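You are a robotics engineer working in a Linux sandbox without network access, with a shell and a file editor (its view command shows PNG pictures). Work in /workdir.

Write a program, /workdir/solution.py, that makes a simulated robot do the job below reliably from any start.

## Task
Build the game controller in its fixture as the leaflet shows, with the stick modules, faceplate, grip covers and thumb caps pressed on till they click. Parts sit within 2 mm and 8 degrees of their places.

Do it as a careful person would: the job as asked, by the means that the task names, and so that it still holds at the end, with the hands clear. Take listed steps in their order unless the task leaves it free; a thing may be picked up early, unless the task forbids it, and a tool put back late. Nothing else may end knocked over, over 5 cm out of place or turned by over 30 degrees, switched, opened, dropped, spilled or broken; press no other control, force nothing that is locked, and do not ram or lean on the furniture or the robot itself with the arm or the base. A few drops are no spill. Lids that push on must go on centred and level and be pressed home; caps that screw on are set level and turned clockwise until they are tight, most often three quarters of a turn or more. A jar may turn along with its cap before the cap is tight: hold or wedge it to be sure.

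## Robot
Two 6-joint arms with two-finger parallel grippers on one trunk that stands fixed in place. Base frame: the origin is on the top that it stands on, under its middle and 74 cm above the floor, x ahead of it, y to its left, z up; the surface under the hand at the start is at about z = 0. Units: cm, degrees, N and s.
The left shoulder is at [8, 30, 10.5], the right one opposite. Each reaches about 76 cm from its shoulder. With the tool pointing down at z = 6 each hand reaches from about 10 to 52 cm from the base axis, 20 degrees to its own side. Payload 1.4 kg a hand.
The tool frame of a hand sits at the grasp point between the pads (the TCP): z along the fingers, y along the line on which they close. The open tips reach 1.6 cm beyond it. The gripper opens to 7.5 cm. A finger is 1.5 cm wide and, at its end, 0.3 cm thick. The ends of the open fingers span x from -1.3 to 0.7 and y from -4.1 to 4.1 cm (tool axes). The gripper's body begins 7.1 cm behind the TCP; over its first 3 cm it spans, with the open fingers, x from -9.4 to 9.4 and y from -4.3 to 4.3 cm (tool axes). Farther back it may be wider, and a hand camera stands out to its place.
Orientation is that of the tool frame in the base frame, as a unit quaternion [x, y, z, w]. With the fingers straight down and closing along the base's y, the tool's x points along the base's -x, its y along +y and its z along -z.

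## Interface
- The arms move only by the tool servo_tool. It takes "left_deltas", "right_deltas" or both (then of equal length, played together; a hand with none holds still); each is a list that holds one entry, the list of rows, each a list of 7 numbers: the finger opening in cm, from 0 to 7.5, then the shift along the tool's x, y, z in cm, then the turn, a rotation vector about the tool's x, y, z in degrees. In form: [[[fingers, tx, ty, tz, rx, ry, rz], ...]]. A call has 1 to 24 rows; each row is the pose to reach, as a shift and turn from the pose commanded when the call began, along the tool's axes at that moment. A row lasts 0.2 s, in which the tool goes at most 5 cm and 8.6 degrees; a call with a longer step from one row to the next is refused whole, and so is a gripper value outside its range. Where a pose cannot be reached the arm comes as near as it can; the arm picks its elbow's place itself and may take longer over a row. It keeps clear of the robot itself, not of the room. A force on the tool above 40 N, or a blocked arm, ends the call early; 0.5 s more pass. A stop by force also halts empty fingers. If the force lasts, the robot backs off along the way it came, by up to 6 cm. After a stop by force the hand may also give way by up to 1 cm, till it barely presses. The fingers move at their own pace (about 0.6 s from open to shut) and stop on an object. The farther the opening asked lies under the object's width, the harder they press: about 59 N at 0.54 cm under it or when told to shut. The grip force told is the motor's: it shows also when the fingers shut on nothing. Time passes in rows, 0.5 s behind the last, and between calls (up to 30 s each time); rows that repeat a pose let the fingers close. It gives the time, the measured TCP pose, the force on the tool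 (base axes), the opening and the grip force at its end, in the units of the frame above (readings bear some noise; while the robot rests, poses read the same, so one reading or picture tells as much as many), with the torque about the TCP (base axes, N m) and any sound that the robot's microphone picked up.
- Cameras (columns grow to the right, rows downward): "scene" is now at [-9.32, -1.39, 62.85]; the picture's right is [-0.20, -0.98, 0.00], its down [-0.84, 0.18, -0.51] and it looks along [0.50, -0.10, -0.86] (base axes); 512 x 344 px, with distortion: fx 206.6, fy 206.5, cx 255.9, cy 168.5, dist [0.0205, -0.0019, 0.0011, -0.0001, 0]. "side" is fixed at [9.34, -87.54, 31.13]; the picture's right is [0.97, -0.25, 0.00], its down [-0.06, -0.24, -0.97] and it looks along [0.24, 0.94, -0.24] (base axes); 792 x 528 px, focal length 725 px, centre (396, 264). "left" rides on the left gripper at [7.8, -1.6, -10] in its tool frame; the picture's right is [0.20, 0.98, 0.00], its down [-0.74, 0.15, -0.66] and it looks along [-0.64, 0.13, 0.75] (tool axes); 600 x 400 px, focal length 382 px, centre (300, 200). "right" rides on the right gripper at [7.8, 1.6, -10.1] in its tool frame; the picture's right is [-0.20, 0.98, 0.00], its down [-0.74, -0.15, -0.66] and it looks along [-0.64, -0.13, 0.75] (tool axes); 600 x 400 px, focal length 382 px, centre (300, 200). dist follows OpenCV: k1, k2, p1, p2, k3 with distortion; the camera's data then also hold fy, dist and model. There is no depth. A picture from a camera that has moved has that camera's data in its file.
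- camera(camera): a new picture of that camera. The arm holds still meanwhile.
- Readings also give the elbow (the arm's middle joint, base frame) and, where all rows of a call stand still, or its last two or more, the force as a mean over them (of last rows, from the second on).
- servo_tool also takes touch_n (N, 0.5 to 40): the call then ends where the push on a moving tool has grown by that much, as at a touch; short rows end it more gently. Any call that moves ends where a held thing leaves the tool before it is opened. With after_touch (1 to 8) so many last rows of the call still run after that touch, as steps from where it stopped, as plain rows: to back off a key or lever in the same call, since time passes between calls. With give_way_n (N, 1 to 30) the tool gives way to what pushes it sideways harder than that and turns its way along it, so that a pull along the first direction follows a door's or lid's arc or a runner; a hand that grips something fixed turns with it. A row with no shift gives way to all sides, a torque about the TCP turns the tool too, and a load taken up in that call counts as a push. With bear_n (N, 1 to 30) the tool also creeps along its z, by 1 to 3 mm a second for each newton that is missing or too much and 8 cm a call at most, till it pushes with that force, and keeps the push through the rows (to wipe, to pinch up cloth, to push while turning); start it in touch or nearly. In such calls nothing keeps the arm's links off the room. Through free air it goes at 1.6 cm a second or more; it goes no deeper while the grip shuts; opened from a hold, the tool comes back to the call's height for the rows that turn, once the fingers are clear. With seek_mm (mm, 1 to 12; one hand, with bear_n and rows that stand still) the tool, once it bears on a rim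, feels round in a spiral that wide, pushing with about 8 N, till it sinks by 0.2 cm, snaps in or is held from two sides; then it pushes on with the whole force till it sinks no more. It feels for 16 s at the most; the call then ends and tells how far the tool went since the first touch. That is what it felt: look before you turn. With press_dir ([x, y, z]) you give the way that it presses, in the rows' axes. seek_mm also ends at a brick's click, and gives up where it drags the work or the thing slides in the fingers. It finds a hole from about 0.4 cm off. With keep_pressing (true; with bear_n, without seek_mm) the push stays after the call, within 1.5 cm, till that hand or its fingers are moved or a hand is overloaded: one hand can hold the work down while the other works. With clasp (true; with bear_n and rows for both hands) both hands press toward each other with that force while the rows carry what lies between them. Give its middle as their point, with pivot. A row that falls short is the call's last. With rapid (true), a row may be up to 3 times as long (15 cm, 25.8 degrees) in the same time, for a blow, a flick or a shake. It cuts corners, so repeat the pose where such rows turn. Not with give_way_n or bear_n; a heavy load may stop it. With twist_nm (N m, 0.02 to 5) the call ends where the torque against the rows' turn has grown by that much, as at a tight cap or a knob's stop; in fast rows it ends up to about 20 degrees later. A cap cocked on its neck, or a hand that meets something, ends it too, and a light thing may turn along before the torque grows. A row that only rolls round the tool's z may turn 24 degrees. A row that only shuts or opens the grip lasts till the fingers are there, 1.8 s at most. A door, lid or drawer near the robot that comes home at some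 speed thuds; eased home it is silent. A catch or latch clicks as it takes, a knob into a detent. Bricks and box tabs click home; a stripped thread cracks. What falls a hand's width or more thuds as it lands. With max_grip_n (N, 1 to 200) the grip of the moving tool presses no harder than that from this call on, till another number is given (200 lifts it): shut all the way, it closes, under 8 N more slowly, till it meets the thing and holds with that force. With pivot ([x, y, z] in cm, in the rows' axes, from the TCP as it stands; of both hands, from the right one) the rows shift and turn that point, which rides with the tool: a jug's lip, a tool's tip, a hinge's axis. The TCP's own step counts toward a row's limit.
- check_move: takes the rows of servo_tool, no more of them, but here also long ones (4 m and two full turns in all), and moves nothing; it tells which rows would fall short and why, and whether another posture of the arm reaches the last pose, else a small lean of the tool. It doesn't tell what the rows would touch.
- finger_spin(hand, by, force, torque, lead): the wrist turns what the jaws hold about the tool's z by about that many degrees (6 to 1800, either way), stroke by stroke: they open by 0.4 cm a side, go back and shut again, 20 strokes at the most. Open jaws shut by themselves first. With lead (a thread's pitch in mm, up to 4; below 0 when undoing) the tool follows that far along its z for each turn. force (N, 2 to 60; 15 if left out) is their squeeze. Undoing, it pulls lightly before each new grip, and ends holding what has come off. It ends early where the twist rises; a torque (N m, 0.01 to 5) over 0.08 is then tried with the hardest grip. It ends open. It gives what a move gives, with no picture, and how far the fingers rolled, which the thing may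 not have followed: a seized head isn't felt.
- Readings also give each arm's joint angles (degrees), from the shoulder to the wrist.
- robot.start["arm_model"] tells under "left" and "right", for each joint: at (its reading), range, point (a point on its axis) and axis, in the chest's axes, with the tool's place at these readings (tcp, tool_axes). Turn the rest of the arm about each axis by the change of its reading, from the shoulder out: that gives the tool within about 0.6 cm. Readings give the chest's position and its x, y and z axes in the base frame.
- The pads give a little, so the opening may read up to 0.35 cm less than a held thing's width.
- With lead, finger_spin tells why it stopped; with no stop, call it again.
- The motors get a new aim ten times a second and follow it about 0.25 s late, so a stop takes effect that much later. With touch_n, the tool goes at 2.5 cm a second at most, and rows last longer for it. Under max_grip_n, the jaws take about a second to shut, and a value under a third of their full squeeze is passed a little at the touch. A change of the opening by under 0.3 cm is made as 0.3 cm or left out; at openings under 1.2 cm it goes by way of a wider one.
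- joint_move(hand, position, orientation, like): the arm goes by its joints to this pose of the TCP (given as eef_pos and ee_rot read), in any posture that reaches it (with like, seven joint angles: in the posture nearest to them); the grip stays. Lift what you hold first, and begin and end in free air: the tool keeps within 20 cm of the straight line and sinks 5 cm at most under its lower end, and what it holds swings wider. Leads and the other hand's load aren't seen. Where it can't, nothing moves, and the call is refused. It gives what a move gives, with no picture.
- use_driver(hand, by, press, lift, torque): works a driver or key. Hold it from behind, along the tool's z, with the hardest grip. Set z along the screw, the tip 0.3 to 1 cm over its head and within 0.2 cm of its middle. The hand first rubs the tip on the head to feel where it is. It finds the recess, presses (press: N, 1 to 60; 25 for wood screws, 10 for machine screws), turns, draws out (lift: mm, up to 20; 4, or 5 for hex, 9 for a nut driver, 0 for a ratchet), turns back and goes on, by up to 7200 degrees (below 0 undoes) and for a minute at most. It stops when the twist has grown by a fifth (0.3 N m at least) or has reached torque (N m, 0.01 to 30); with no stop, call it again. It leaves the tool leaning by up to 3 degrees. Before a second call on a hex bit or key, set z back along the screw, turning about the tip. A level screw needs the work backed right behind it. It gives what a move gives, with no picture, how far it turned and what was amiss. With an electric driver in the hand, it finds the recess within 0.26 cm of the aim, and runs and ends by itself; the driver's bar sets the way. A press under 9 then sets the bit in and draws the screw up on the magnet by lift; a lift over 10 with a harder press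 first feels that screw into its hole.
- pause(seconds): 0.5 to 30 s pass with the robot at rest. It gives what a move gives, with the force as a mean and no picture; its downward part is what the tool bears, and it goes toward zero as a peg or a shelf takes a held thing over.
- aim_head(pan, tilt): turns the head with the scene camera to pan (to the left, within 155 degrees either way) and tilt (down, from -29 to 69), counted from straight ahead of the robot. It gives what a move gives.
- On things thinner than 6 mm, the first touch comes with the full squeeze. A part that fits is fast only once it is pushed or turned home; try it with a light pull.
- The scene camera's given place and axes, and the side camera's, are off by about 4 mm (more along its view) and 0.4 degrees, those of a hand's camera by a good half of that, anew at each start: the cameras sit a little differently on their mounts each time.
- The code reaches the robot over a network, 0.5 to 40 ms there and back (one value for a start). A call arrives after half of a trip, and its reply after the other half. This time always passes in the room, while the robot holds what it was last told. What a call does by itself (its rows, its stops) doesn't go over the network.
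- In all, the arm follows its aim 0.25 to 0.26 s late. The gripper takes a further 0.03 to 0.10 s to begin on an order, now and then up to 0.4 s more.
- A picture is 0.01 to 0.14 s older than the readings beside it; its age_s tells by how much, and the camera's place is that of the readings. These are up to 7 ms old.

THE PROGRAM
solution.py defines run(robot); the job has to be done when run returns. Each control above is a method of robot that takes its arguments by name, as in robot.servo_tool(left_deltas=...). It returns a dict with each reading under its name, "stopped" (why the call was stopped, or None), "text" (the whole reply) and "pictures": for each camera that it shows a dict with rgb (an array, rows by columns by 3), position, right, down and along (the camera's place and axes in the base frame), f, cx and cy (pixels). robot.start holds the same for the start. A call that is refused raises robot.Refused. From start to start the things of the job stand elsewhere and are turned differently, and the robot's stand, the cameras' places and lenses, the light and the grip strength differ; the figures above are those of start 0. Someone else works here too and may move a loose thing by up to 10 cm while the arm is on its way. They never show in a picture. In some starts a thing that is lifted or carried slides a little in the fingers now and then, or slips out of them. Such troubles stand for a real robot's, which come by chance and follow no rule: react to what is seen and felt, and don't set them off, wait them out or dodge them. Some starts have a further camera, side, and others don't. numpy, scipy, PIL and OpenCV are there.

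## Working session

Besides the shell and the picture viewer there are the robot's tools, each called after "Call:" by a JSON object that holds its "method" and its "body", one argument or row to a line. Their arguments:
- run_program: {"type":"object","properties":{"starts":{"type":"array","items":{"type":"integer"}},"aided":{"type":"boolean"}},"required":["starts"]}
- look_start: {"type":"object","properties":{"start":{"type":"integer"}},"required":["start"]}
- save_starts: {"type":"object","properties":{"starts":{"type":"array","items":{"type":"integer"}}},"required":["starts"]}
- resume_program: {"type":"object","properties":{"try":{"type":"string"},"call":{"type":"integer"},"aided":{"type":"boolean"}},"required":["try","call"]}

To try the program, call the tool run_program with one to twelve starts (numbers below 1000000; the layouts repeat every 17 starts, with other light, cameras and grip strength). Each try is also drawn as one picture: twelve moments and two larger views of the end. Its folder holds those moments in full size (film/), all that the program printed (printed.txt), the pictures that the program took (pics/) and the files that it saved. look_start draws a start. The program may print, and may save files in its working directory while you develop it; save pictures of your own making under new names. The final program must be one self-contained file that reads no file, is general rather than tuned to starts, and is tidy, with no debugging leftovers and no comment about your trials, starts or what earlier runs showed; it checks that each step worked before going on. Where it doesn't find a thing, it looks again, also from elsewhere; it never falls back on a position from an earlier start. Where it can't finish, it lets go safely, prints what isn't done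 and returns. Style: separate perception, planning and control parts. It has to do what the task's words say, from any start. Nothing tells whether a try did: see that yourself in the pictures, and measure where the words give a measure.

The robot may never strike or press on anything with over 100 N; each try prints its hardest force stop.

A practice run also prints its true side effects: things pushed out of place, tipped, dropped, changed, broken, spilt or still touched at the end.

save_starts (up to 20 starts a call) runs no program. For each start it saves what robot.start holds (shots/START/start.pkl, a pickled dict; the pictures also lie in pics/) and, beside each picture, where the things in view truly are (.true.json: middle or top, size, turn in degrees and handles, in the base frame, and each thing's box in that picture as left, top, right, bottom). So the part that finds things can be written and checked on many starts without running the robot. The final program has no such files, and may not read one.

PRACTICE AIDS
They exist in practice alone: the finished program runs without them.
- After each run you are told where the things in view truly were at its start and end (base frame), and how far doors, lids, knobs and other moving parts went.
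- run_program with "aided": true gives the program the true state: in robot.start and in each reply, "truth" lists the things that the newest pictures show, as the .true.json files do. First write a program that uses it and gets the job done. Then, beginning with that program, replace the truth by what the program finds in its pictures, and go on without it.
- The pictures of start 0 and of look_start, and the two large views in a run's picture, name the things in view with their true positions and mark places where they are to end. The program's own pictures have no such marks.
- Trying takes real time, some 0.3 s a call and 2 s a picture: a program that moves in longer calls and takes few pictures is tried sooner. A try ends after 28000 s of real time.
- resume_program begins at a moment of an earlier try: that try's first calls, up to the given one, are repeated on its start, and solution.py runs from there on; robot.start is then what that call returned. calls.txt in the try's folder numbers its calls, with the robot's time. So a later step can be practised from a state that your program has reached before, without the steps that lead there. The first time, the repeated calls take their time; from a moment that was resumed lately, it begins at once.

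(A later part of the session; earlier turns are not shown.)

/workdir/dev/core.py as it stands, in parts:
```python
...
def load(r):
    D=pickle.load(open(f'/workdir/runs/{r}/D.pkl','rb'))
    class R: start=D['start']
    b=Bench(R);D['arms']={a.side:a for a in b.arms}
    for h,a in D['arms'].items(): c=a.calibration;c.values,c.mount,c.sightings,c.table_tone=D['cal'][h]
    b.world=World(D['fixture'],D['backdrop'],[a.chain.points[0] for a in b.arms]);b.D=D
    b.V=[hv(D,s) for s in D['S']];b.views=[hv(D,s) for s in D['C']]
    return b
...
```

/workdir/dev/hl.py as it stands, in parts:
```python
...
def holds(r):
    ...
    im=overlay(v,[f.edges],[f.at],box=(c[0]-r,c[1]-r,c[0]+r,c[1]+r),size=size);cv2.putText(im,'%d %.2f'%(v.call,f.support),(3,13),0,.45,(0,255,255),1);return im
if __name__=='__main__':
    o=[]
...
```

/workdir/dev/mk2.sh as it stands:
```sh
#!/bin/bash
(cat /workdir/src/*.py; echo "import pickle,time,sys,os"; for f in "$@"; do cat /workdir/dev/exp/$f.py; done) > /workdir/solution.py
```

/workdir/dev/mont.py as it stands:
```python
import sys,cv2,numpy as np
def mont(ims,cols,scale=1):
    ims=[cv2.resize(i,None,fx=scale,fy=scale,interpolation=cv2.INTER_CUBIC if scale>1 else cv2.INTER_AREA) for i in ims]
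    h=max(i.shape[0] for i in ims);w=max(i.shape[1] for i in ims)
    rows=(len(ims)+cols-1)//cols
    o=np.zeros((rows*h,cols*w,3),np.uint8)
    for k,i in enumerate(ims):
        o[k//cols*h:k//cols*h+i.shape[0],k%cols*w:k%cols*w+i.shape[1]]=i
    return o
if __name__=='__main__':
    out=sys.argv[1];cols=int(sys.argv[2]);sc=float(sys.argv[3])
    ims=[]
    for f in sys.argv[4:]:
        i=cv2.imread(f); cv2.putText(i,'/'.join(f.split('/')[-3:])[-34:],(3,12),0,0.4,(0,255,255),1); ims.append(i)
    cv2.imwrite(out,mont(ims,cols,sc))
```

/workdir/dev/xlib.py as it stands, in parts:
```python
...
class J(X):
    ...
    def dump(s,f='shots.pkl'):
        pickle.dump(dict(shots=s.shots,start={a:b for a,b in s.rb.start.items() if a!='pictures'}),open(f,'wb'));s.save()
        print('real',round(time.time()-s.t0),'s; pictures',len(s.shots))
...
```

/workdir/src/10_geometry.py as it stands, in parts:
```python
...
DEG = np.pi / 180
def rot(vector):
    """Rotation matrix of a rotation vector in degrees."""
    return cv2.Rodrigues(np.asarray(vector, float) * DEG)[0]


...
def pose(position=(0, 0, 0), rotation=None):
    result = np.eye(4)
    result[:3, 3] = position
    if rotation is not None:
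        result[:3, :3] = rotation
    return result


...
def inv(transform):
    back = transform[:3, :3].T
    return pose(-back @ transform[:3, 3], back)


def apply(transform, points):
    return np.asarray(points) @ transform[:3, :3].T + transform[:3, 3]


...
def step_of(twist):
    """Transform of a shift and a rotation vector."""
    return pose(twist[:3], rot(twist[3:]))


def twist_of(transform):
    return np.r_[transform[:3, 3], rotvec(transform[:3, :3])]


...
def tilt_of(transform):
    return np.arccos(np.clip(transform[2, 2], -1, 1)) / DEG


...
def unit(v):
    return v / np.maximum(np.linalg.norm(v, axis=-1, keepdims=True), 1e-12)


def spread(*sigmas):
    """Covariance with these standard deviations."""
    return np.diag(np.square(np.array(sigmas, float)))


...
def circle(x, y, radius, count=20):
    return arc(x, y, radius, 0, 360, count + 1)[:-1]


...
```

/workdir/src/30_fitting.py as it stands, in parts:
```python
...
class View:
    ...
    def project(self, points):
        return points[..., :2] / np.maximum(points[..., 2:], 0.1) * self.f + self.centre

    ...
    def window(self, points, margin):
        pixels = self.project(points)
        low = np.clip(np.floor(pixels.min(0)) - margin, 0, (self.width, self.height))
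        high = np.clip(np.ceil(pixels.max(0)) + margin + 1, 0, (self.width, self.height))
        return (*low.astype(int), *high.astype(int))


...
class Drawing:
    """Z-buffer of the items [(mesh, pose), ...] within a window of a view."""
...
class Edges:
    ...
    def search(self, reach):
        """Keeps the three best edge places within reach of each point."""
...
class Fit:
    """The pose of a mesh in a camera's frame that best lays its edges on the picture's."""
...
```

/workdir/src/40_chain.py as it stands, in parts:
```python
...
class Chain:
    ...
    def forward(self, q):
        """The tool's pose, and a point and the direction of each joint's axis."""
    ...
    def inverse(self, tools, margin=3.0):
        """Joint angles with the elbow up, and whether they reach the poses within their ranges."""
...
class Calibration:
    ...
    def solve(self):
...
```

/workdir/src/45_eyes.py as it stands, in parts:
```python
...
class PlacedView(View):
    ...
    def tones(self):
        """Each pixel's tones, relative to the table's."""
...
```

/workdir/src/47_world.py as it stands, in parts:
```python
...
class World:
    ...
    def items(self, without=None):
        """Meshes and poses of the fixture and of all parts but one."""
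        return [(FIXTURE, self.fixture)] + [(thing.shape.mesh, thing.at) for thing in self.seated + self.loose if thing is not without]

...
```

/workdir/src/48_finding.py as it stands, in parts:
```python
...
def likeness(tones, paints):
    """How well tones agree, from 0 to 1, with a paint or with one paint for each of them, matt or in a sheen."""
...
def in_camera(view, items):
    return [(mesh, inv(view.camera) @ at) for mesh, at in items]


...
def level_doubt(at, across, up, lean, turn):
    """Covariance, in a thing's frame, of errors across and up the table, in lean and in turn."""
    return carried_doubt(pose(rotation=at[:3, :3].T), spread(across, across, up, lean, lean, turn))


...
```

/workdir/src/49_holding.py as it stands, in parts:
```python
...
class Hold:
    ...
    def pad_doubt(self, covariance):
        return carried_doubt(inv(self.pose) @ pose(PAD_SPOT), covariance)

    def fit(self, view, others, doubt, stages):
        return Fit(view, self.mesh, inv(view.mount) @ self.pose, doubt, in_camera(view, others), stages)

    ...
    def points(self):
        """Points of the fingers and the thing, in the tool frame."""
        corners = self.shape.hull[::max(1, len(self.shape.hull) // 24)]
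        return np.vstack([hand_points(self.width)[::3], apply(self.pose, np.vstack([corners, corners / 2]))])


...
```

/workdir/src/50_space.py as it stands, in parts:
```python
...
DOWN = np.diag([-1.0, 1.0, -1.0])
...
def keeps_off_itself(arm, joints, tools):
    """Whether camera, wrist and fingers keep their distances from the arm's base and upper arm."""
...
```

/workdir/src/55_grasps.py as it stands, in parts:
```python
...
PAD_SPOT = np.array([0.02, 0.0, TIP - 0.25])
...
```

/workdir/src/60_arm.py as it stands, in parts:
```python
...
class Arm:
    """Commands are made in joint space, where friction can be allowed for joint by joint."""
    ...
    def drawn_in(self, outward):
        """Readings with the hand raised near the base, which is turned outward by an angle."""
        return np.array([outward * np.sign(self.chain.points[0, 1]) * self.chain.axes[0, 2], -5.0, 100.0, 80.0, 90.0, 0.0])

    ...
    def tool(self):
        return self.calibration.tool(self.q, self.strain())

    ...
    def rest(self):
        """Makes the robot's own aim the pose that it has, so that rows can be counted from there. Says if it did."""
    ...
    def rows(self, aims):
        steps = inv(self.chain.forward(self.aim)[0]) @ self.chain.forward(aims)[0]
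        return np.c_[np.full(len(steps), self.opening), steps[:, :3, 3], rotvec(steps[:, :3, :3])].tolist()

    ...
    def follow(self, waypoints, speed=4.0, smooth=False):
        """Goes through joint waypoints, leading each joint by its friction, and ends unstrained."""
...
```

View /workdir/dev/v/s.png

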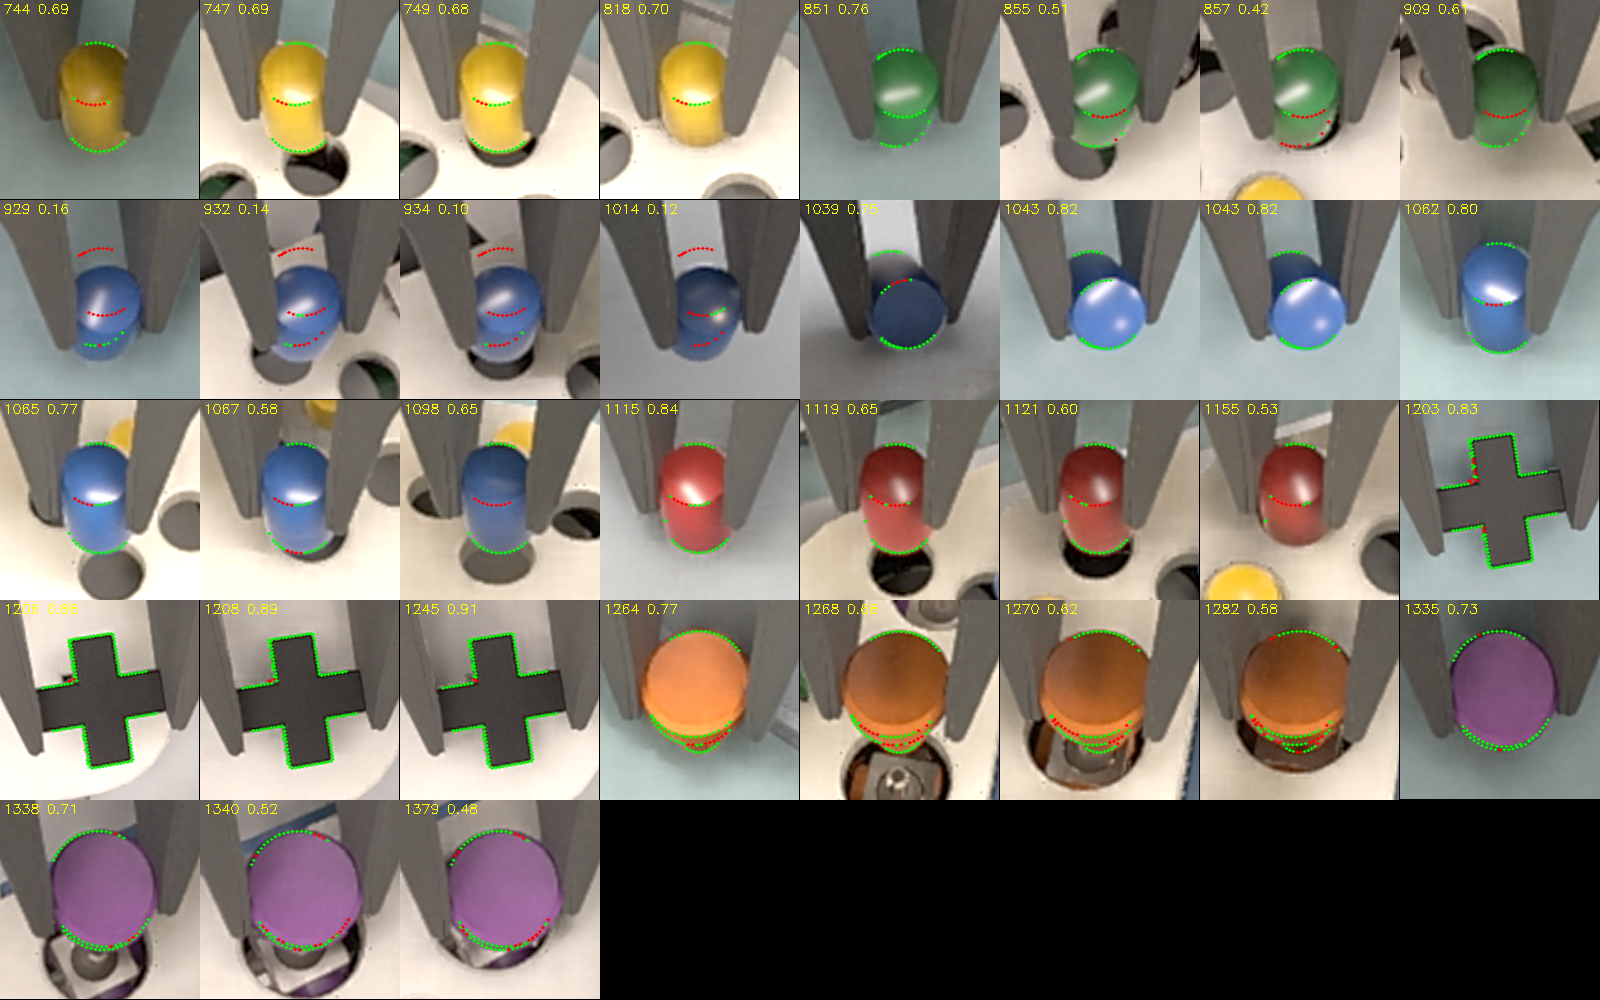

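```bash
cd /workdir/runs; for r in 019_start20 019_start23 020_start20 021_start20 022_start20 022_start21 018_start32; do echo $r; awk '/=====/{n=$4" "$5} /SLID|slid|left the tool/{print n": "p} {p=$0}' $r/log.txt | grep -v "face" | cut -c1-120 | head -14; done; ls; grep -c . 022_start2*/log.txt
```

```text
019_start20
019_start23
shoulder button: 498 hold 0.7 [ 0.09  0.04 -0.04  0.07  0.21  0.16]
shoulder button: 499   >> stopped in row 6 (left hand): the held thing left the tool; the commanded pose is now the meas
orange stick: 1026 hold 0.59 [-0.02 -0.02 -0.04 -0.17 -1.13  0.53]
orange stick: 1028   >> stopped in row 13 (left hand): the held thing left the tool; the commanded pose is now the measu
020_start20
021_start20
022_start20
battery pack: 263 track 0.72 0.91 [ 0.08 -0.   -0.1   0.01 -3.73 -0.04]
right grip: 569 track 0.56 0.72 [-0.   -0.02  0.05  4.03  0.06 -0.07]
022_start21
battery pack: 281 track 0.58 0.94 [ 0.02 -0.   -0.03  0.   -4.61  0.02]
orange stick: 454 track 0.43 0.56 [-0.   -0.06  0.09 -2.12 -0.02  0.  ]
purple thumb: 1350 track 0.53 0.68 [ 0.   -0.05  0.16 -2.69  0.01  0.  ]
018_start32
002_start3
003_start0
004_start0
005_start0
005_start1
006_start0
006_start6
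006_start9
007_start0
007_start9
008_start0
008_start9
009_start0
009_start9
010_start9
011_start9
012_start0
012_start9
013_start0
014_start0
015_start0
015_start17
015_start34
016_start19
016_start25
016_start32
017_start19
017_start31
018_start32
019_start20
019_start23
020_start20
021_start20
022_start20
022_start21
022_start20/log.txt:856
022_start21/log.txt:999
```

```bash
cd /workdir/dev; python3 hl.py 022_start21 battery "orange stick" cover motor; cp v/s.png v/s1.png; python3 hl.py 022_start20 battery "right grip" shoulder; python3 -c "
import cv2,numpy as np
a,b=cv2.imread('v/s1.png'),cv2.imread('v/s.png');cv2.imwrite('v/s.png',np.vstack([a,b[:,:a.shape[1]]]))"; awk '/===== 2/,/===== 3/' ../runs/022_start20/log.txt | grep -v trim| cut -c1-150; awk '/===== 2/,/===== 3/' ../runs/022_start21/log.txt | grep -v trim| cut -c1-150
```

```text
203 ===== 2 battery pack
208 inspect (0.8, array([-0.05,  0.01, -0.01]), 0.1)
208 MOVE left 3.2 [18.87 51.56  0.45] pitch 0 
210 follow 0.87 [ 0.1   0.   -2.72 -0.08  0.54 -0.21]
213 follow 0.83 [ 0.03  0.07  0.04  0.58  0.11 -0.27]
220 grip 4.51 4.6 25.4
221 hold 0.88 [ 0.05  0.   -0.2   0.28 -1.53 -0.18]
225 track 0.87 0.96 [ 0.07 -0.   -0.08 -0.01 -2.91 -0.  ]
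227 track 0.84 0.94 [ 0.07 -0.   -0.08  0.   -2.98 -0.01]
231 track 0.84 0.95 [ 0.08 -0.   -0.09 -0.01 -3.38 -0.01]
233 track 0.83 0.94 [ 0.08 -0.   -0.09 -0.   -3.35 -0.01]
238 track 0.83 0.94 [ 0.08 -0.   -0.1  -0.   -3.35 -0.02]
243 track 0.83 0.94 [ 0.08 -0.   -0.09  0.   -3.26 -0.02]
245 dip 0.44 0.31
247 dip 0.14 0.05
248 track 0.79 0.92 [ 0.08 -0.   -0.1   0.   -3.24 -0.04]
248 LOWERED [-0.04  0.03  0.38  0.25  0.45  0.13] 0.48
250 track 0.84 0.96 [ 0.07 -0.   -0.08 -0.01 -3.22 -0.01]
252 track 0.83 0.94 [ 0.07 -0.   -0.08  0.   -3.1  -0.02]
256 track 0.83 0.94 [ 0.08 -0.   -0.09  0.   -3.26 -0.02]
258 track 0.83 0.94 [ 0.08 -0.   -0.09  0.   -3.36 -0.02]
260 dip 0.46 0.35
262 dip 0.13 0.01
263 track 0.72 0.91 [ 0.08 -0.   -0.1   0.01 -3.73 -0.04]
263 SLID
263 LOWERED [ 0.06  0.01  0.27  0.2  -3.32 -0.01] 0.48
267 CHECK 0.93 [ 0.01 -0.01  0.04 -0.17  0.49  0.01]
267 ===== 3 shoulder button
267 ===== 2 battery pack
271 inspect (0.87, array([-0.03,  0.09,  0.03]), 0.3)
271 MOVE left 3.3 [34.32 40.91  0.89] pitch 0 
273 follow 0.95 [ 0.06  0.07 -2.14  0.38  0.15  0.03]
276 follow 0.82 [-0.05  0.03 -0.06  0.06 -0.38 -0.07]
277 grip 4.51 4.6 27.9
278 hold 0.94 [ 0.   -0.02  0.07 -0.01  0.12  0.21]
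281 track 0.58 0.94 [ 0.02 -0.   -0.03  0.   -4.61  0.02]
281 SLID
283 track 0.94 0.95 [ 0.    0.    0.    0.   -0.58  0.  ]
288 track 0.94 0.95 [-0.   -0.    0.01  0.   -0.42  0.  ]
291 track 0.94 0.95 [-0.   -0.    0.    0.   -0.39  0.  ]
293 dip 0.53 0.47
294 track 0.93 0.93 [ 0.01 -0.   -0.   -0.01  0.43 -0.  ]
294 LOWERED [-0.04  0.03  0.28  0.65  0.56 -0.12] 0.48
298 CHECK 0.93 [ 0.02  0.01  0.08 -0.41 -0.06 -0.19]
298 ===== 3 shoulder button
```

View /workdir/dev/v/s.png

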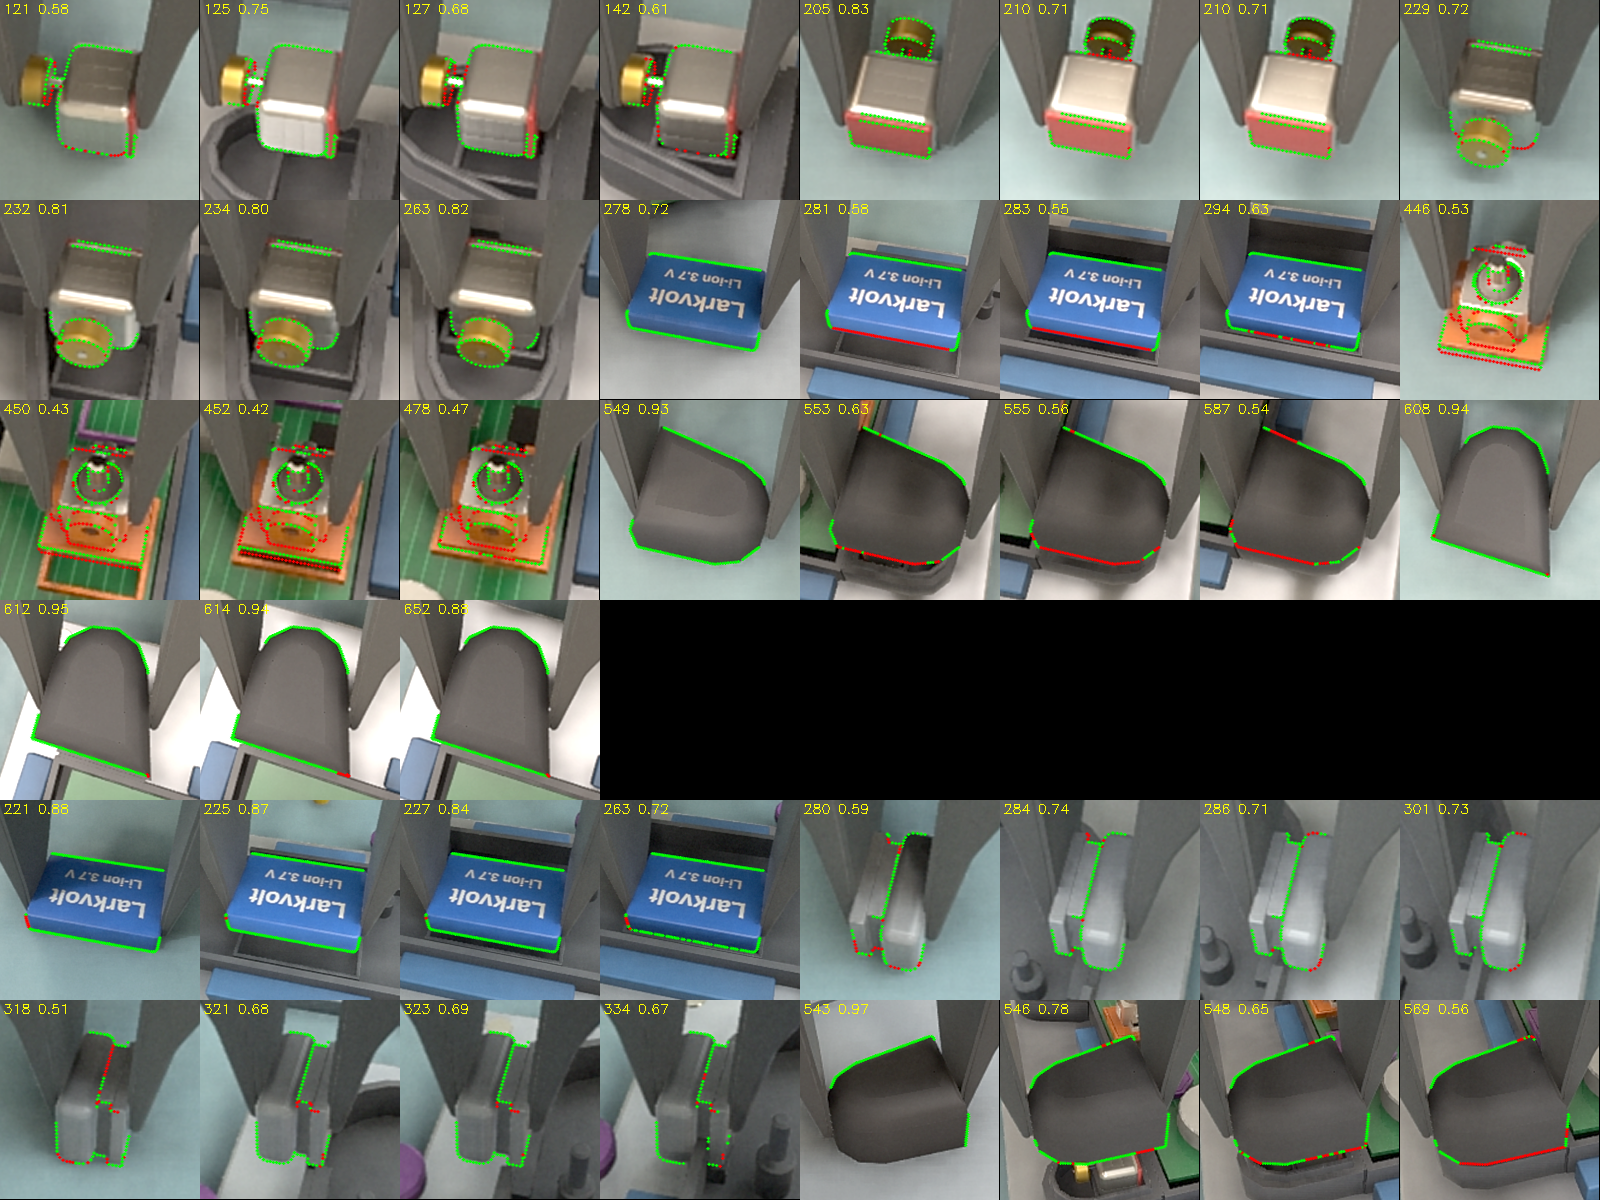

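```bash
cd /workdir/dev; cat > h2.py <<'E'
from hl import *
import pickle
rng=np.random.default_rng(0)
def loose(H,v):
    s=np.r_[0.4*v.tool[2,:3]*(1,0,1),0,0,0];return H.pad_doubt(spread(.01,.01,.01,.2,.2,.2)+spread(.1,0,.1,0,6,0)+np.outer(s,s))
def region(v,H,a,b,others):
    """mean likeness where only b is, minus where only a is"""
    win=v.window(np.vstack([apply(a,H.mesh.points),apply(b,H.mesh.points)]),2);x0,y0,x1,y1=win
    O=in_camera(v,others);M=[];L=[]
    for at in(a,b):
        d=Drawing(v,[(H.mesh,at)]+O,win,v.up);m=(d.owners[d.face]==0)&~v.hidden[y0:y1,x0:x1];M.append(m)
    like=np.max([likeness(v.tones[y0:y1,x0:x1],p) for p in H.shape.paints],0)
    A,B=M[0]&~M[1],M[1]&~M[0]
    return ((like[B]-.5).sum()-(like[A]-.5).sum())/max(A.sum()+B.sum(),20),like[M[0]&M[1]].mean()
def err(v,H,p,t):
    a,b=(apply(inv(v.mount)@x,np.zeros(3)) for x in(p,t));return np.linalg.norm(v.project(a)-v.project(b))*a[2]/v.f,tilt_of(inv(p)@t)
R=[]
for r in('022_start20','022_start21'):
  for G in holds(r):
    h,v,H,o=G[0];T=G[1:]
    if not T: continue
    P=H.pose
    f=H.fit(v,o,level_doubt(v.tool@P,.2,.02,.1,.1)+H.pad_doubt(spread(0,0,0,.7,1.5,1.)),Fit.ROUGH);P=v.mount@f.at
    # truth: median of fine loose fits
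    tw=[]
    for h,v,H,o in T[:4]:
        H.pose=P;tw.append(twist_of(inv(P)@v.mount@H.fit(v,o,loose(H,v),Fit.FINE).at))
    tw=np.median(tw,0);truth=P@step_of(tw) if H.shape.size>3 else P
    for h,v,H,o in T[:3]+T[3:][::3][:3]:
        for k in range(3):
            d=np.zeros(6) if k==0 else np.r_[-v.tool[2,:3]*(1,0,1)*rng.uniform(.1,.35)+rng.normal(0,.05,3)*(1,0,1),0,rng.normal(0,4),0]
            H.pose=pose(PAD_SPOT)@inv(step_of(d))@pose(-PAD_SPOT)@truth
            still=H.fit(v,o,H.pad_doubt(spread(.01,.01,.01,.2,.2,.2)),Fit.FINE[1:]);C=[]
            for st in(Fit.FINE,Fit.ROUGH,Fit.WIDE):
                f=H.fit(v,o,loose(H,v),st);t=twist_of(inv(H.pose)@v.mount@f.at)
                C.append((f.support,*region(v,H,still.at,f.at,o),t@np.linalg.solve(loose(H,v),t),*err(v,H,v.mount@f.at,truth)))
            R.append((H.shape.name,v.call,k,still.support,still.length,err(v,H,H.pose,truth),np.array(C)))
pickle.dump(R,open('v/h2.pkl','wb'))
E
time python3 h2.py; cat > h3.py <<'E'
import pickle,numpy as np,collections
np.set_printoptions(precision=2,suppress=True,linewidth=200)
R=pickle.load(open('v/h2.pkl','rb'))
def ev(name,rule,show=False):
    o=collections.defaultdict(list)
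    for n,c,k,s,L,e0,C in R:
        j=rule(s,L,C);e=e0 if j is None else C[j,4:]
        o[(n.split()[-1] if 'face b' not in n else 'face',k>0)].append((e[0]>.06,e[1]>4,j is not None))
    print(name,'FP %.3f'%np.mean([x[0] or x[1] for k,v in o.items() if not k[1] for x in v]),'miss %.2f tilt %.2f'%tuple(np.mean([x[:2] for k,v in o.items() if k[1] for x in v],0)))
    if show:
        for k in sorted({k[0] for k in o}): print('  ',k,len(o[k,False]),np.mean(o[k,False],0),np.mean(o[k,True],0))
ev('old',lambda s,L,C:2 if C[2,0]>s+.13 else None,True)
def mk(a,b,t,veto):
    def rule(s,L,C):
        g=C[:,0]-s+a*C[:,1]-b*C[:,3];g[C[:,1]<veto]=-9;j=g.argmax();return j if g[j]>t else None
    return rule
for a in(0,.3,.6):
  for b in(.005,.02):
    for t in(.08,.15): ev(str((a,b,t)),mk(a,b,t,-.1))
ev('x',mk(.3,.01,.1,-.1),True)
E
python3 h3.py
```

```text
old FP 0.017 miss 0.20 tilt 0.16
   board 10 [0. 0. 0.] [0. 0. 1.]
   button 23 [0. 0. 0.] [0.15 0.07 0.85]
   cap 17 [0.06 0.   0.06] [0.32 0.15 0.91]
   cover 19 [0.   0.   0.05] [0.05 0.11 0.95]
   face 44 [0.05 0.02 0.11] [0.42 0.47 0.73]
   faceplate 10 [0. 0. 0.] [0.1  0.1  0.85]
   module 18 [0. 0. 0.] [0.03 0.   0.86]
   motor 19 [0. 0. 0.] [0.05 0.05 0.95]
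   pack 10 [0. 0. 0.] [0. 0. 1.]
   pad 10 [0. 0. 0.] [0.5  0.05 0.95]
(0, 0.005, 0.08) FP 0.006 miss 0.22 tilt 0.14
(0, 0.005, 0.15) FP 0.000 miss 0.23 tilt 0.16
(0, 0.02, 0.08) FP 0.006 miss 0.22 tilt 0.14
(0, 0.02, 0.15) FP 0.000 miss 0.23 tilt 0.16
(0.3, 0.005, 0.08) FP 0.017 miss 0.23 tilt 0.14
(0.3, 0.005, 0.15) FP 0.000 miss 0.23 tilt 0.16
(0.3, 0.02, 0.08) FP 0.017 miss 0.22 tilt 0.14
(0.3, 0.02, 0.15) FP 0.000 miss 0.23 tilt 0.15
(0.6, 0.005, 0.08) FP 0.033 miss 0.23 tilt 0.14
(0.6, 0.005, 0.15) FP 0.028 miss 0.23 tilt 0.14
(0.6, 0.02, 0.08) FP 0.033 miss 0.22 tilt 0.14
(0.6, 0.02, 0.15) FP 0.028 miss 0.23 tilt 0.14
x FP 0.006 miss 0.23 tilt 0.14
   board 10 [0. 0. 0.] [0.   0.   0.95]
   button 23 [0. 0. 0.] [0.28 0.11 0.72]
   cap 17 [0.   0.   0.06] [0.44 0.24 0.97]
   cover 19 [0.   0.   0.16] [0.11 0.13 0.82]
   face 44 [0.02 0.   0.23] [0.3  0.27 0.81]
   faceplate 10 [0. 0. 0.] [0.1  0.05 0.9 ]
   module 18 [0.   0.   0.17] [0.   0.03 0.94]
   motor 19 [0.   0.   0.21] [0.34 0.16 0.66]
   pack 10 [0. 0. 0.] [0. 0. 1.]
   pad 10 [0. 0. 0.] [0.4 0.  1. ]
real	0m59.161s
user	0m57.872s
sys	0m1.324s
```

```bash
cd /workdir/dev; ls exp; grep -l check_move exp/*.py; grep -h "robot's body\|would meet\|itself" ../runs/0{19,20,21,22}*/log.txt | cut -c1-230 | sort | uniq -c | sort -rn | head -20; f=$(grep -l check_move exp/*.py | tail -1); cat $f | head -40
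```

```text
e1.py
e10.py
e11.py
e12.py
e13.py
e14.py
e15.py
e2.py
e3.py
e4.py
e5.py
e6.py
e7.py
e8.py
e9.py
x.py
exp/e8.py
      1 918   >> right hand out of reach, approached as far as the arm can: row 2 (row 2: the arm would meet the robot's body; short by 1.0 cm and 3.0 degrees)
      1 915   >> right hand out of reach, approached as far as the arm can: row 3 (row 3: the arm would meet the robot's body; short by 1.4 cm and 8.0 degrees)
      1 912   >> right hand out of reach, approached as far as the arm can: row 3 (row 3: the arm would meet the robot's body; short by 1.4 cm and 7.0 degrees)
      1 909   >> right hand out of reach, approached as far as the arm can: row 2 (row 2: the arm would meet the robot's body; short by 1.5 cm and 3.0 degrees)
      1 906   >> right hand out of reach, approached as far as the arm can: row 14 (row 14: the arm would meet the robot's body; short by 1.2 cm and 3.0 degrees)
      1 891   >> right hand out of reach, approached as far as the arm can: row 2 (row 2: the arm would meet the robot's body; short by 0.8 cm and 2.0 degrees)
      1 888   >> right hand out of reach, approached as far as the arm can: row 3 (row 3: the arm would meet the robot's body; short by 1.5 cm and 8.0 degrees)
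      1 885   >> right hand out of reach, approached as far as the arm can: row 3 (row 3: the arm would meet the robot's body; short by 1.4 cm and 7.0 degrees)
      1 882   >> right hand out of reach, approached as far as the arm can: row 2 (row 2: the arm would meet the robot's body; short by 1.6 cm and 3.0 degrees)
      1 879   >> right hand out of reach, approached as far as the arm can: row 14 (row 14: the arm would meet the robot's body; short by 1.3 cm and 3.0 degrees)
      1 864   >> right hand out of reach, approached as far as the arm can: row 2 (row 2: the arm would meet the robot's body; short by 1.0 cm and 2.0 degrees)
      1 861   >> right hand out of reach, approached as far as the arm can: row 3 (row 3: the arm would meet the robot's body; short by 1.4 cm and 7.0 degrees)
      1 858   >> right hand out of reach, approached as far as the arm can: row 3 (row 3: the arm would meet the robot's body; short by 1.3 cm and 7.0 degrees)
      1 855   >> right hand out of reach, approached as far as the arm can: row 2 (row 2: the arm would meet the robot's body; short by 1.5 cm and 3.0 degrees)
      1 852   >> right hand out of reach, approached as far as the arm can: row 14 (row 14: the arm would meet the robot's body; short by 1.3 cm and 3.0 degrees)
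      1 836   >> right hand out of reach, approached as far as the arm can: row 2 (row 2: the arm would meet the robot's body; short by 0.9 cm and 2.0 degrees)
      1 833   >> right hand out of reach, approached as far as the arm can: row 3 (row 3: the arm would meet the robot's body; short by 1.4 cm and 7.0 degrees)
      1 830   >> right hand out of reach, approached as far as the arm can: row 5 (row 5: the arm would meet the robot's body; short by 0.1 cm and 4.0 degrees)
      1 830   >> right hand out of reach, approached as far as the arm can: row 3 (row 3: the arm would meet the robot's body; short by 1.4 cm and 6.0 degrees)
      1 827   >> right hand out of reach, approached as far as the arm can: row 2 (row 2: the arm would meet the robot's body; short by 1.6 cm and 3.0 degrees)
def run(robot):
    st=robot.start;rg=np.random.default_rng(0);L=[];t0=time.time()
    chest=pose(st['chest position'],np.array(st['chest axes']).T)
    for h,sg in(('left',1),('right',-1)):
        C=Chain(st['arm_model'][h],chest);T0=read_pose(st,h);n=0
        while n<330:
            if n%3: r,a=rg.uniform(6,22),rg.uniform(-110,110);p=[6+r*np.cos(a*DEG),sg*30+r*np.sin(a*DEG),rg.uniform(2,10)]
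            else: p=[rg.uniform(2,18),rg.uniform(-12,12),rg.uniform(2,12)]
            R=rot([*rg.normal(0,14,2),0])@rot([0,0,rg.uniform(-180,180)])@np.diag([-1.,1,-1]);T=pose(p,R);q,ok=C.inverse(T)
            if not ok: continue
            n+=1;up=pose(T[:3,3]+[0,0,0],R)
            r=robot.check_move(**{h+'_deltas':[[[3.,*map(float,twist_of(inv(T0)@T))]]]});L.append((h,T,q,r['text']))
    pickle.dump(L,open('L.pkl','wb'));print(time.time()-t0)
```

```bash
cd /workdir/dev; cat > exp/e16.py <<'E'
import re
def run(robot):
    rg=np.random.default_rng(0);L=[];t0=time.time();A=[Arm(robot,s) for s in('left','right')]
    for a in A: a.rest();a.follow([a.drawn_in(20)])
    for a,sg in zip(A,(1,-1)):
        C=a.chain;n=0;bx=C.points[0]*(1,1,0)
        while n<750 and time.time()-t0<(260 if sg>0 else 520):
            if n%4: r,an=rg.uniform(4,20),rg.uniform(-125,125)*DEG;p=bx+[r*np.cos(an),r*np.sin(an),rg.uniform(2,rg.choice([5,18]))];away=unit((p-bx)*(1,1,0))*12
            else: p=np.array([rg.uniform(0,16),rg.uniform(-14,14),rg.uniform(2,rg.choice([5,18]))]);away=unit(p*(1,1,0)+(2,sg*2,0))*10
            R=rot([*rg.normal(0,22,2),0])@rot([0,0,rg.uniform(-180,180)])@DOWN
            T=np.array([pose(p+away*k,R) for k in np.linspace(1,0,19)]);q,ok=C.inverse(T,2)
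            m=np.logical_and.accumulate(ok).sum()
            if m<10 or R[2,2]>-.5: continue
            q=q[:m];tl,j,_=C.forward(q);mine=keeps_off_itself(a,j,tl)
            if n%4 and mine[-1] and rg.random()<.8: continue
            path=np.vstack([np.linspace(a.aim,q[0],6)[1:-1],q]);n+=1
            try: tx=robot.check_move(**{a.side+'_deltas':[a.rows(path)]})['text']
            except robot.Refused as e: tx='REF '+str(e)
            L.append((a.side,path,tx))
    pickle.dump((L,robot.start,[a.q for a in A]),open('L.pkl','wb'));print(len(L),round(time.time()-t0))
E
./mk2.sh e16
```

```text
(no output)
```

Call:
{"method": "run_program", "body": {
  "starts": [20]
}}

```text
start 20: the program ran to its end; ended at 70 s after 1504 calls; force stops 0; side effects: none; picture: runs/023_start20/film.png
truly, at the start (base frame, cm): battery pack middle [18.9, 51.5, 0.5], turned -117.0 degrees; main circuit board middle [41.6, 37.2, 1.8], turned -90.0 degrees; rumble motor middle [21.6, 12.8, 0.7], turned 13.0 degrees; shoulder button middle [17.6, 15.8, 0.8], turned 149.0 degrees; rumble motor middle [42.8, 23.5, 0.7], turned 61.0 degrees; shoulder button middle [46.9, 21.1, 0.8], turned -9.0 degrees; yellow face button middle [43.0, 14.9, 0.9], turned -109.0 degrees; red face button middle [5.5, -15.8, 0.9], turned -166.0 degrees; blue face button middle [29.5, -4.6, 1.3], turned 60.0 degrees; green face button middle [49.4, -1.0, 0.9], turned 131.0 degrees; direction pad middle [19.2, 24.9, 1.0], turned -52.0 degrees; centre button middle [25.1, -22.3, 0.8], turned 1.0 degrees; white faceplate middle [17.4, -1.3, 1.1], turned -72.0 degrees; orange stick module middle [45.8, 11.2, 1.1], turned -75.0 degrees; orange thumb cap middle [44.2, 4.9, 0.9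], turned 82.0 degrees; left grip cover middle [45.2, 52.3, 1.0], turned -3.0 degrees
truly, at the end (base frame, cm): battery pack middle [18.9, 51.5, 0.5], turned -117.0 degrees; main circuit board middle [41.6, 37.2, 1.8], turned -90.0 degrees; rumble motor middle [21.6, 12.8, 0.7], turned 13.0 degrees; shoulder button middle [17.6, 15.8, 0.8], turned 149.0 degrees; rumble motor middle [42.8, 23.5, 0.7], turned 61.0 degrees; shoulder button middle [46.9, 21.1, 0.8], turned -9.0 degrees; yellow face button middle [43.0, 14.9, 0.9], turned -109.0 degrees; red face button middle [5.5, -15.8, 0.9], turned -166.0 degrees; blue face button middle [29.5, -4.6, 1.3], turned 60.0 degrees; green face button middle [49.4, -1.0, 0.9], turned 131.0 degrees; direction pad middle [19.2, 24.9, 1.0], turned -52.0 degrees; centre button middle [25.1, -22.3, 0.8], turned 1.0 degrees; white faceplate middle [17.4, -1.3, 1.1], turned -72.0 degrees; orange stick module middle [45.8, 11.2, 1.1], turned -75.0 degrees; orange thumb cap middle [44.2, 4.9, 0.9], turned 82.0 degrees; left grip cover middle [45.2, 52.3, 1.0], turned -3.0 degrees
1500 181
```

```bash
cd /workdir/dev; cat > sc.py <<'E'
from core import *
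import re,collections
L,start,Q=pickle.load(open('/workdir/runs/023_start20/L.pkl','rb'))
class R: pass
R.start=start;A={s:Arm(R,s) for s in('left','right')}
if __name__=='__main__':
    print(collections.Counter(re.sub(r'[\d.]+','#',t)[:150].split('; short')[0][:150] if 0 else tuple(sorted(set(re.findall(r'row \d+: ([^;)]*)',re.sub(r'(?<=joint )\d|[\d.]+ degrees','#',t))))) for _,_,t in L).most_common(8))
    for k in(3,5,8,9): print(len(L[k][1]),L[k][2][:700])
    print(A['left'].chain.points,A['left'].chain.tool,A['left'].chain.zero)
E
python3 sc.py
```

```text
[(("the arm would meet the robot's body",), 989), ((), 396), (('joint # at its end (1 is at the shoulder',), 112), (('the arm would meet the other arm',), 3)]
23 left hand would fall short: row 4, 5, 6, 7, 8, 9, 10, 11, 12, 13, 14, 15, 16, 17, 18, 19, 20, 21, 22, 23 (row 4: joint 6 at its end (1 is at the shoulder); short by 6.1 cm and 151.0 degrees; no clear posture reaches the last pose from here; it does with the tool turned by [27.0, -13.0, -2.0] degrees about the base axes)
23 left hand would fall short: row 16, 17, 18, 19, 20, 21, 22, 23 (row 16: the arm would meet the robot's body; short by 0.4 cm and 0.0 degrees; no clear posture reaches the last pose from here)
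23 every row is in reach
23 left hand would fall short: row 18, 19, 20, 21, 22, 23 (row 18: the arm would meet the robot's body; short by 0.5 cm and 0.0 degrees; no clear posture reaches the last pose from here)
[[ 6.    30.     6.41 ]
 [ 8.    30.002 10.5  ]
 [19.071 29.996 34.47 ]
 [44.242 29.997 36.18 ]
 [48.143 30.001 28.75 ]
 [44.173 29.993 25.25 ]] [[-1.     0.    -0.006 39.694]
 [ 0.     1.    -0.    29.996]
 [ 0.006 -0.    -1.    12.168]
 [ 0.     0.     0.     1.   ]] [ 0.   24.8  75.08 80.48 90.    0.  ]
```

```bash
cd /workdir/dev; cat > sc2.py <<'E'
from sc import *
F,B=[],[]
for s,path,t in L:
    m=re.search(r'\(row (\d+): ([^;]*)',t);k=int(m[1])-1 if m else len(path)
    if m and 'body' not in m[2]:
        if 'joint' in m[2]: F+=[(s,q) for q in path[max(k-3,4):max(k-1,0)]]
        continue
    F+=[(s,q) for q in path[max(k-3,3):k]]
    if m and k>5: B.append((s,path[k]))
def fk(S):
    T=[];J=[];
    for s,q in S:
        t,j,_=A[s].chain.forward(q);T.append(t);J.append(j)
    return np.array(T),np.array(J),np.array([q for _,q in S]),np.array([s=='left' for s,_ in S])
F,B=fk(F),fk(B);pickle.dump((F,B),open('v/sc.pkl','wb'))
print(len(F[0]),len(B[0]),A['left'].calibration.mount[:3,3],A['right'].calibration.mount[:3,3])
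for X in(F,B):
    post_=np.abs(X[0][:,1,3])<16;print(post_.sum())
    for s,left in(('left',True),('right',False)):
        k=X[3]==left;o=keeps_off_itself(A[s],X[1][k],X[0][k]);print(s,o[~post_[k]].mean(),o[post_[k]].mean())
im=np.full((700,1400,3),255,np.uint8)
for X,c in((F,(0,160,0)),(B,(0,0,255))):
    for t in X[0]: cv2.circle(im,(int(700-t[1,3]*13),int(500-t[0,3]*13)),1+int(c[2]>0),c,-1)
cv2.imwrite('v/s.png',im)
E
python3 sc2.py
```

```text
3596 732 [  7.794  -1.515 -10.069] [  7.687   1.601 -10.173]
1150
left 0.4347477982385909 0.9237918215613383
right 0.39014202172096907 0.9019607843137255
129
left 0.16825396825396827 0.82
right 0.1527777777777778 0.7468354430379747
```

View /workdir/dev/v/s.png

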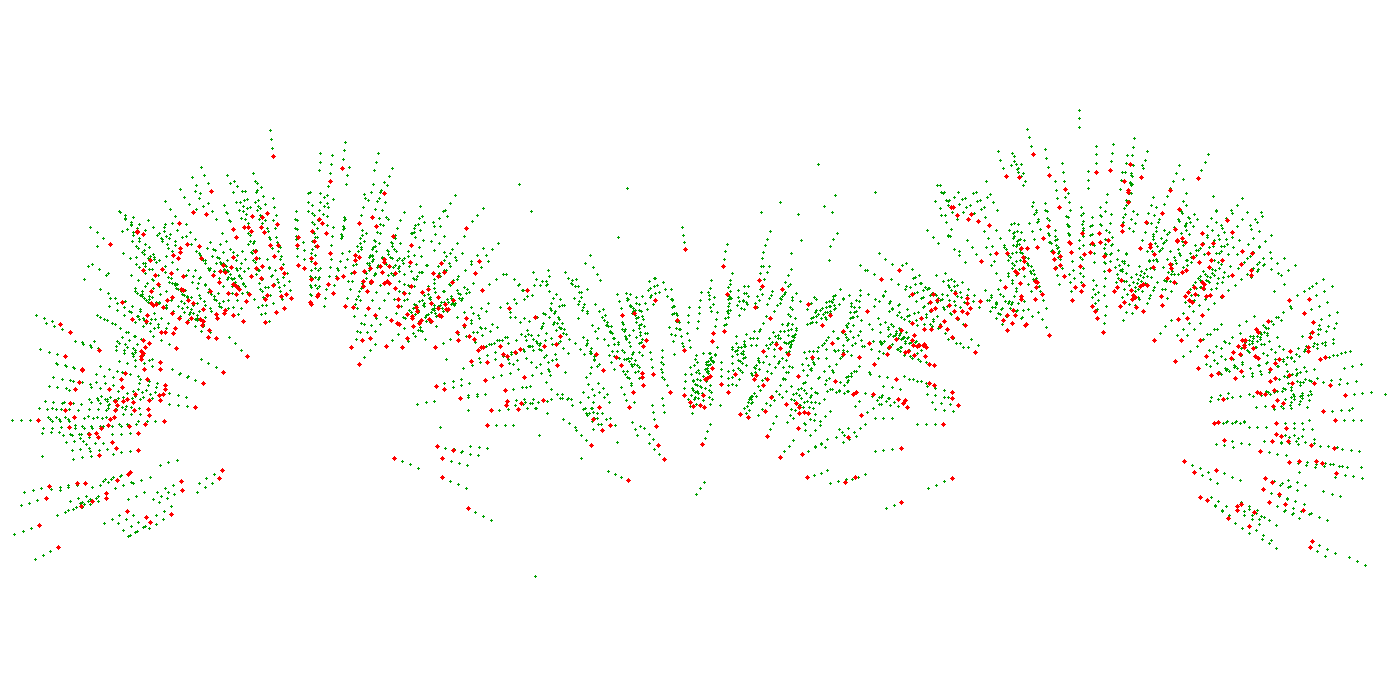

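```bash
cd /workdir/dev; cat > sc3.py <<'E'
import pickle,numpy as np,sys
from scipy.optimize import least_squares
np.set_printoptions(precision=1,suppress=True,linewidth=200)
F,B=pickle.load(open('v/sc.pkl','rb'));rg=np.random.default_rng(int(sys.argv[1]));n=int(sys.argv[2])
T,J,Q,Lf=(np.concatenate(x) for x in zip(F,B));y=np.r_[np.ones(len(F[0])),-np.ones(len(B[0]))];w=np.where(y>0,1,2.)
def seg(p,a,b):
    s=np.clip(((p-a)*(b-a)).sum(-1)/((b-a)**2).sum(-1),0,1);return np.linalg.norm(p-a-s[...,None]*(b-a),axis=-1)
sg=np.where(Lf,1,-1)[:,None]
def gaps(x):
    S=x[:4*n].reshape(n,4);h,r0,r1,r2,px,rp,rw,rw2,up=x[4*n:]
    P=np.repeat(S[None,:,:3],len(T),0);P[...,1]*=sg;P=P@T[:,:3,:3].transpose(0,2,1)+T[:,None,:3,3]
    P=np.concatenate([P,J[:,3:5]],1);r=np.r_[S[:,3],rw,rw2]
    b=J[:,:1]*(1,1,0)
    return np.stack([seg(P,b,b+(0,0,h))-r0,np.linalg.norm(P-J[:,1:2],axis=-1)-r1,seg(P,J[:,1:2],J[:,2:3])-4,np.hypot(P[...,0]-px,P[...,1])-rp],-1)-r[:,None]
def res(x,t):
    g=gaps(x).reshape(len(T),-1);m=g.min(1);g=m-t*np.log(np.exp(-(g-m[:,None])/t).sum(1))
    return np.r_[w*np.maximum(.15-y*g,0),.03*(x-x0)]
base=[(7.8,-1.5,-10,3),(-4.5,0,-9,4.5),(-4.5,0,-16,4),(0,0,-1,2),(-4.5,4,-9,3),(-4.5,-4,-9,3),(3,0,-11,3),(7,-1.5,-13,3),(-4.5,0,-4,3),(-4.5,0,-20,3)]
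x0=np.r_[(np.array(base[:n])+rg.normal(0,1,(n,4))).ravel(),5,5,5,0,0,4,3,3,0];x=x0
for t in(.7,.3,.1): x=least_squares(res,x,args=(t,),loss='soft_l1',f_scale=.5,max_nfev=25).x
G=gaps(x);g=G.min((1,2));print(x[:4*n].reshape(n,4),x[4*n:])
print('blocked gap pct',np.percentile(g[y<0],[50,90,97,99,100]),'free',np.percentile(g[y>0],[0,1,5,20]))
k=G[y<0].reshape((y<0).sum(),-1).argmin(1);print(np.bincount(k,minlength=G[0].size).reshape(G[0].shape).T)
E
(timeout 500 python3 sc3.py 0 8 > v/a.txt &  timeout 500 python3 sc3.py 1 10 > v/b.txt; wait); cat v/a.txt v/b.txt
```

```text
[[  9.4  -1.3 -10.5   0.8]
 [ -7.   -6.9  -6.6   1.4]
 [ -0.7 -10.1 -13.2  -1.5]
 [  8.1   8.9  -6.2  -1.8]
 [ -3.1   3.1  -6.7   5.2]
 [  0.1  -6.6  -5.5   1.7]
 [  6.3  -0.8 -12.5   2. ]
 [  8.6  -4.  -10.8   0.6]] [0.9 6.2 4.3 0.  2.5 0.6 0.5 2.1 0. ]
blocked gap pct [-0.3  1.6  2.6  3.4  4.2] free [-2.3 -1.4 -0.7  0. ]
[[  2   7   3   4   7   4   0   2   0   0]
 [ 30  37  12   5 178  99  29  34   0   0]
 [ 74  10   3  20   1  14  19  49   0   0]
 [  4  16   0   1  13  22  14   7   0  12]]
[[  9.2  -1.4 -10.9   1.2]
 [ -2.8   3.2  -6.6   5.2]
 [ -2.4   5.1 -20.1  -0.4]
 [ -0.   -6.2  -5.4   2. ]
 [-15.7   8.  -12.3   2.6]
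 [ -7.   -6.9  -6.9   1.6]
 [  5.4  -0.6 -12.9   2.3]
 [  8.5  -4.  -10.8   0.7]
 [  8.3   8.3  -6.   -1.9]
 [ -0.6 -10.2 -14.3  -1.5]] [ 4.4  4.1  4.2 -0.   2.8  0.5 -2.1  1.9  0. ]
blocked gap pct [-0.3  1.4  2.5  3.3  4.6] free [-2.2 -1.2 -0.7  0. ]
[[  0   0   0   1   2   2   1   1   4   3   0   0]
 [ 35 171   2  91   2  36  27  28   5  11   0   0]
 [ 87   7   1  13   1  13  14  49  17   7   0   0]
 [  5  13   1  22  13  16  12   7   1   0   0  11]]
```

```bash
cd /workdir/dev; cat > sc4.py <<'E'
from sc import *
print(collections.Counter(re.sub(r'[-\d.]+','#',t.split('degrees',1)[-1])[:140] for _,_,t in L).most_common(8))
for r in glob.glob('/workdir/runs/*/L.pkl'):
    X=pickle.load(open(r,'rb'))
    if isinstance(X,list) and len(X[0])==4 and isinstance(X[0][3],str): print(r,collections.Counter(re.sub(r'[-\d.]+','#',x[3].split('hand ',1)[-1])[:200] for x in X).most_common(9))
E
python3 sc4.py
```

```text
[('; no clear posture reaches the last pose from here)', 699), ('every row is in reach', 396), ('; no clear posture reaches the last pose from here; it does with the tool turned by [#, #, #] degrees about the base axes)', 347), ('; another posture of the arm reaches the last pose)', 58)]
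/workdir/runs/011_start9/L.pkl [('every row is in reach', 352), ("would fall short: row # (row #: the arm would meet the robot's body; short by # cm and # degrees; no clear posture reaches the last pose from here)", 134), ("would fall short: row # (row #: the arm would meet the robot's body; short by # cm and # degrees; no clear posture reaches the last pose from here; it does with the tool turned by [#, #, #] degrees ab", 117), ('would fall short: row # (row #: joint # at its end (# is at the shoulder); short by # cm and # degrees; another posture of the arm reaches the last pose)', 15), ('would fall short: row # (row #: joint # at its end (# is at the shoulder); short by # cm and # degrees; no clear posture reaches the last pose from here; it does with the tool turned by [#, #, #] degr', 15), ('would fall short: row # (row #: joint # at its end (# is at the shoulder); short by # cm and # degrees; no clear posture reaches the last pose from here)', 14), ("would fall short: row # (row #: the arm would meet the robot's body; short by # cm and # degrees; another posture of the arm reaches the last pose)", 13)]
```

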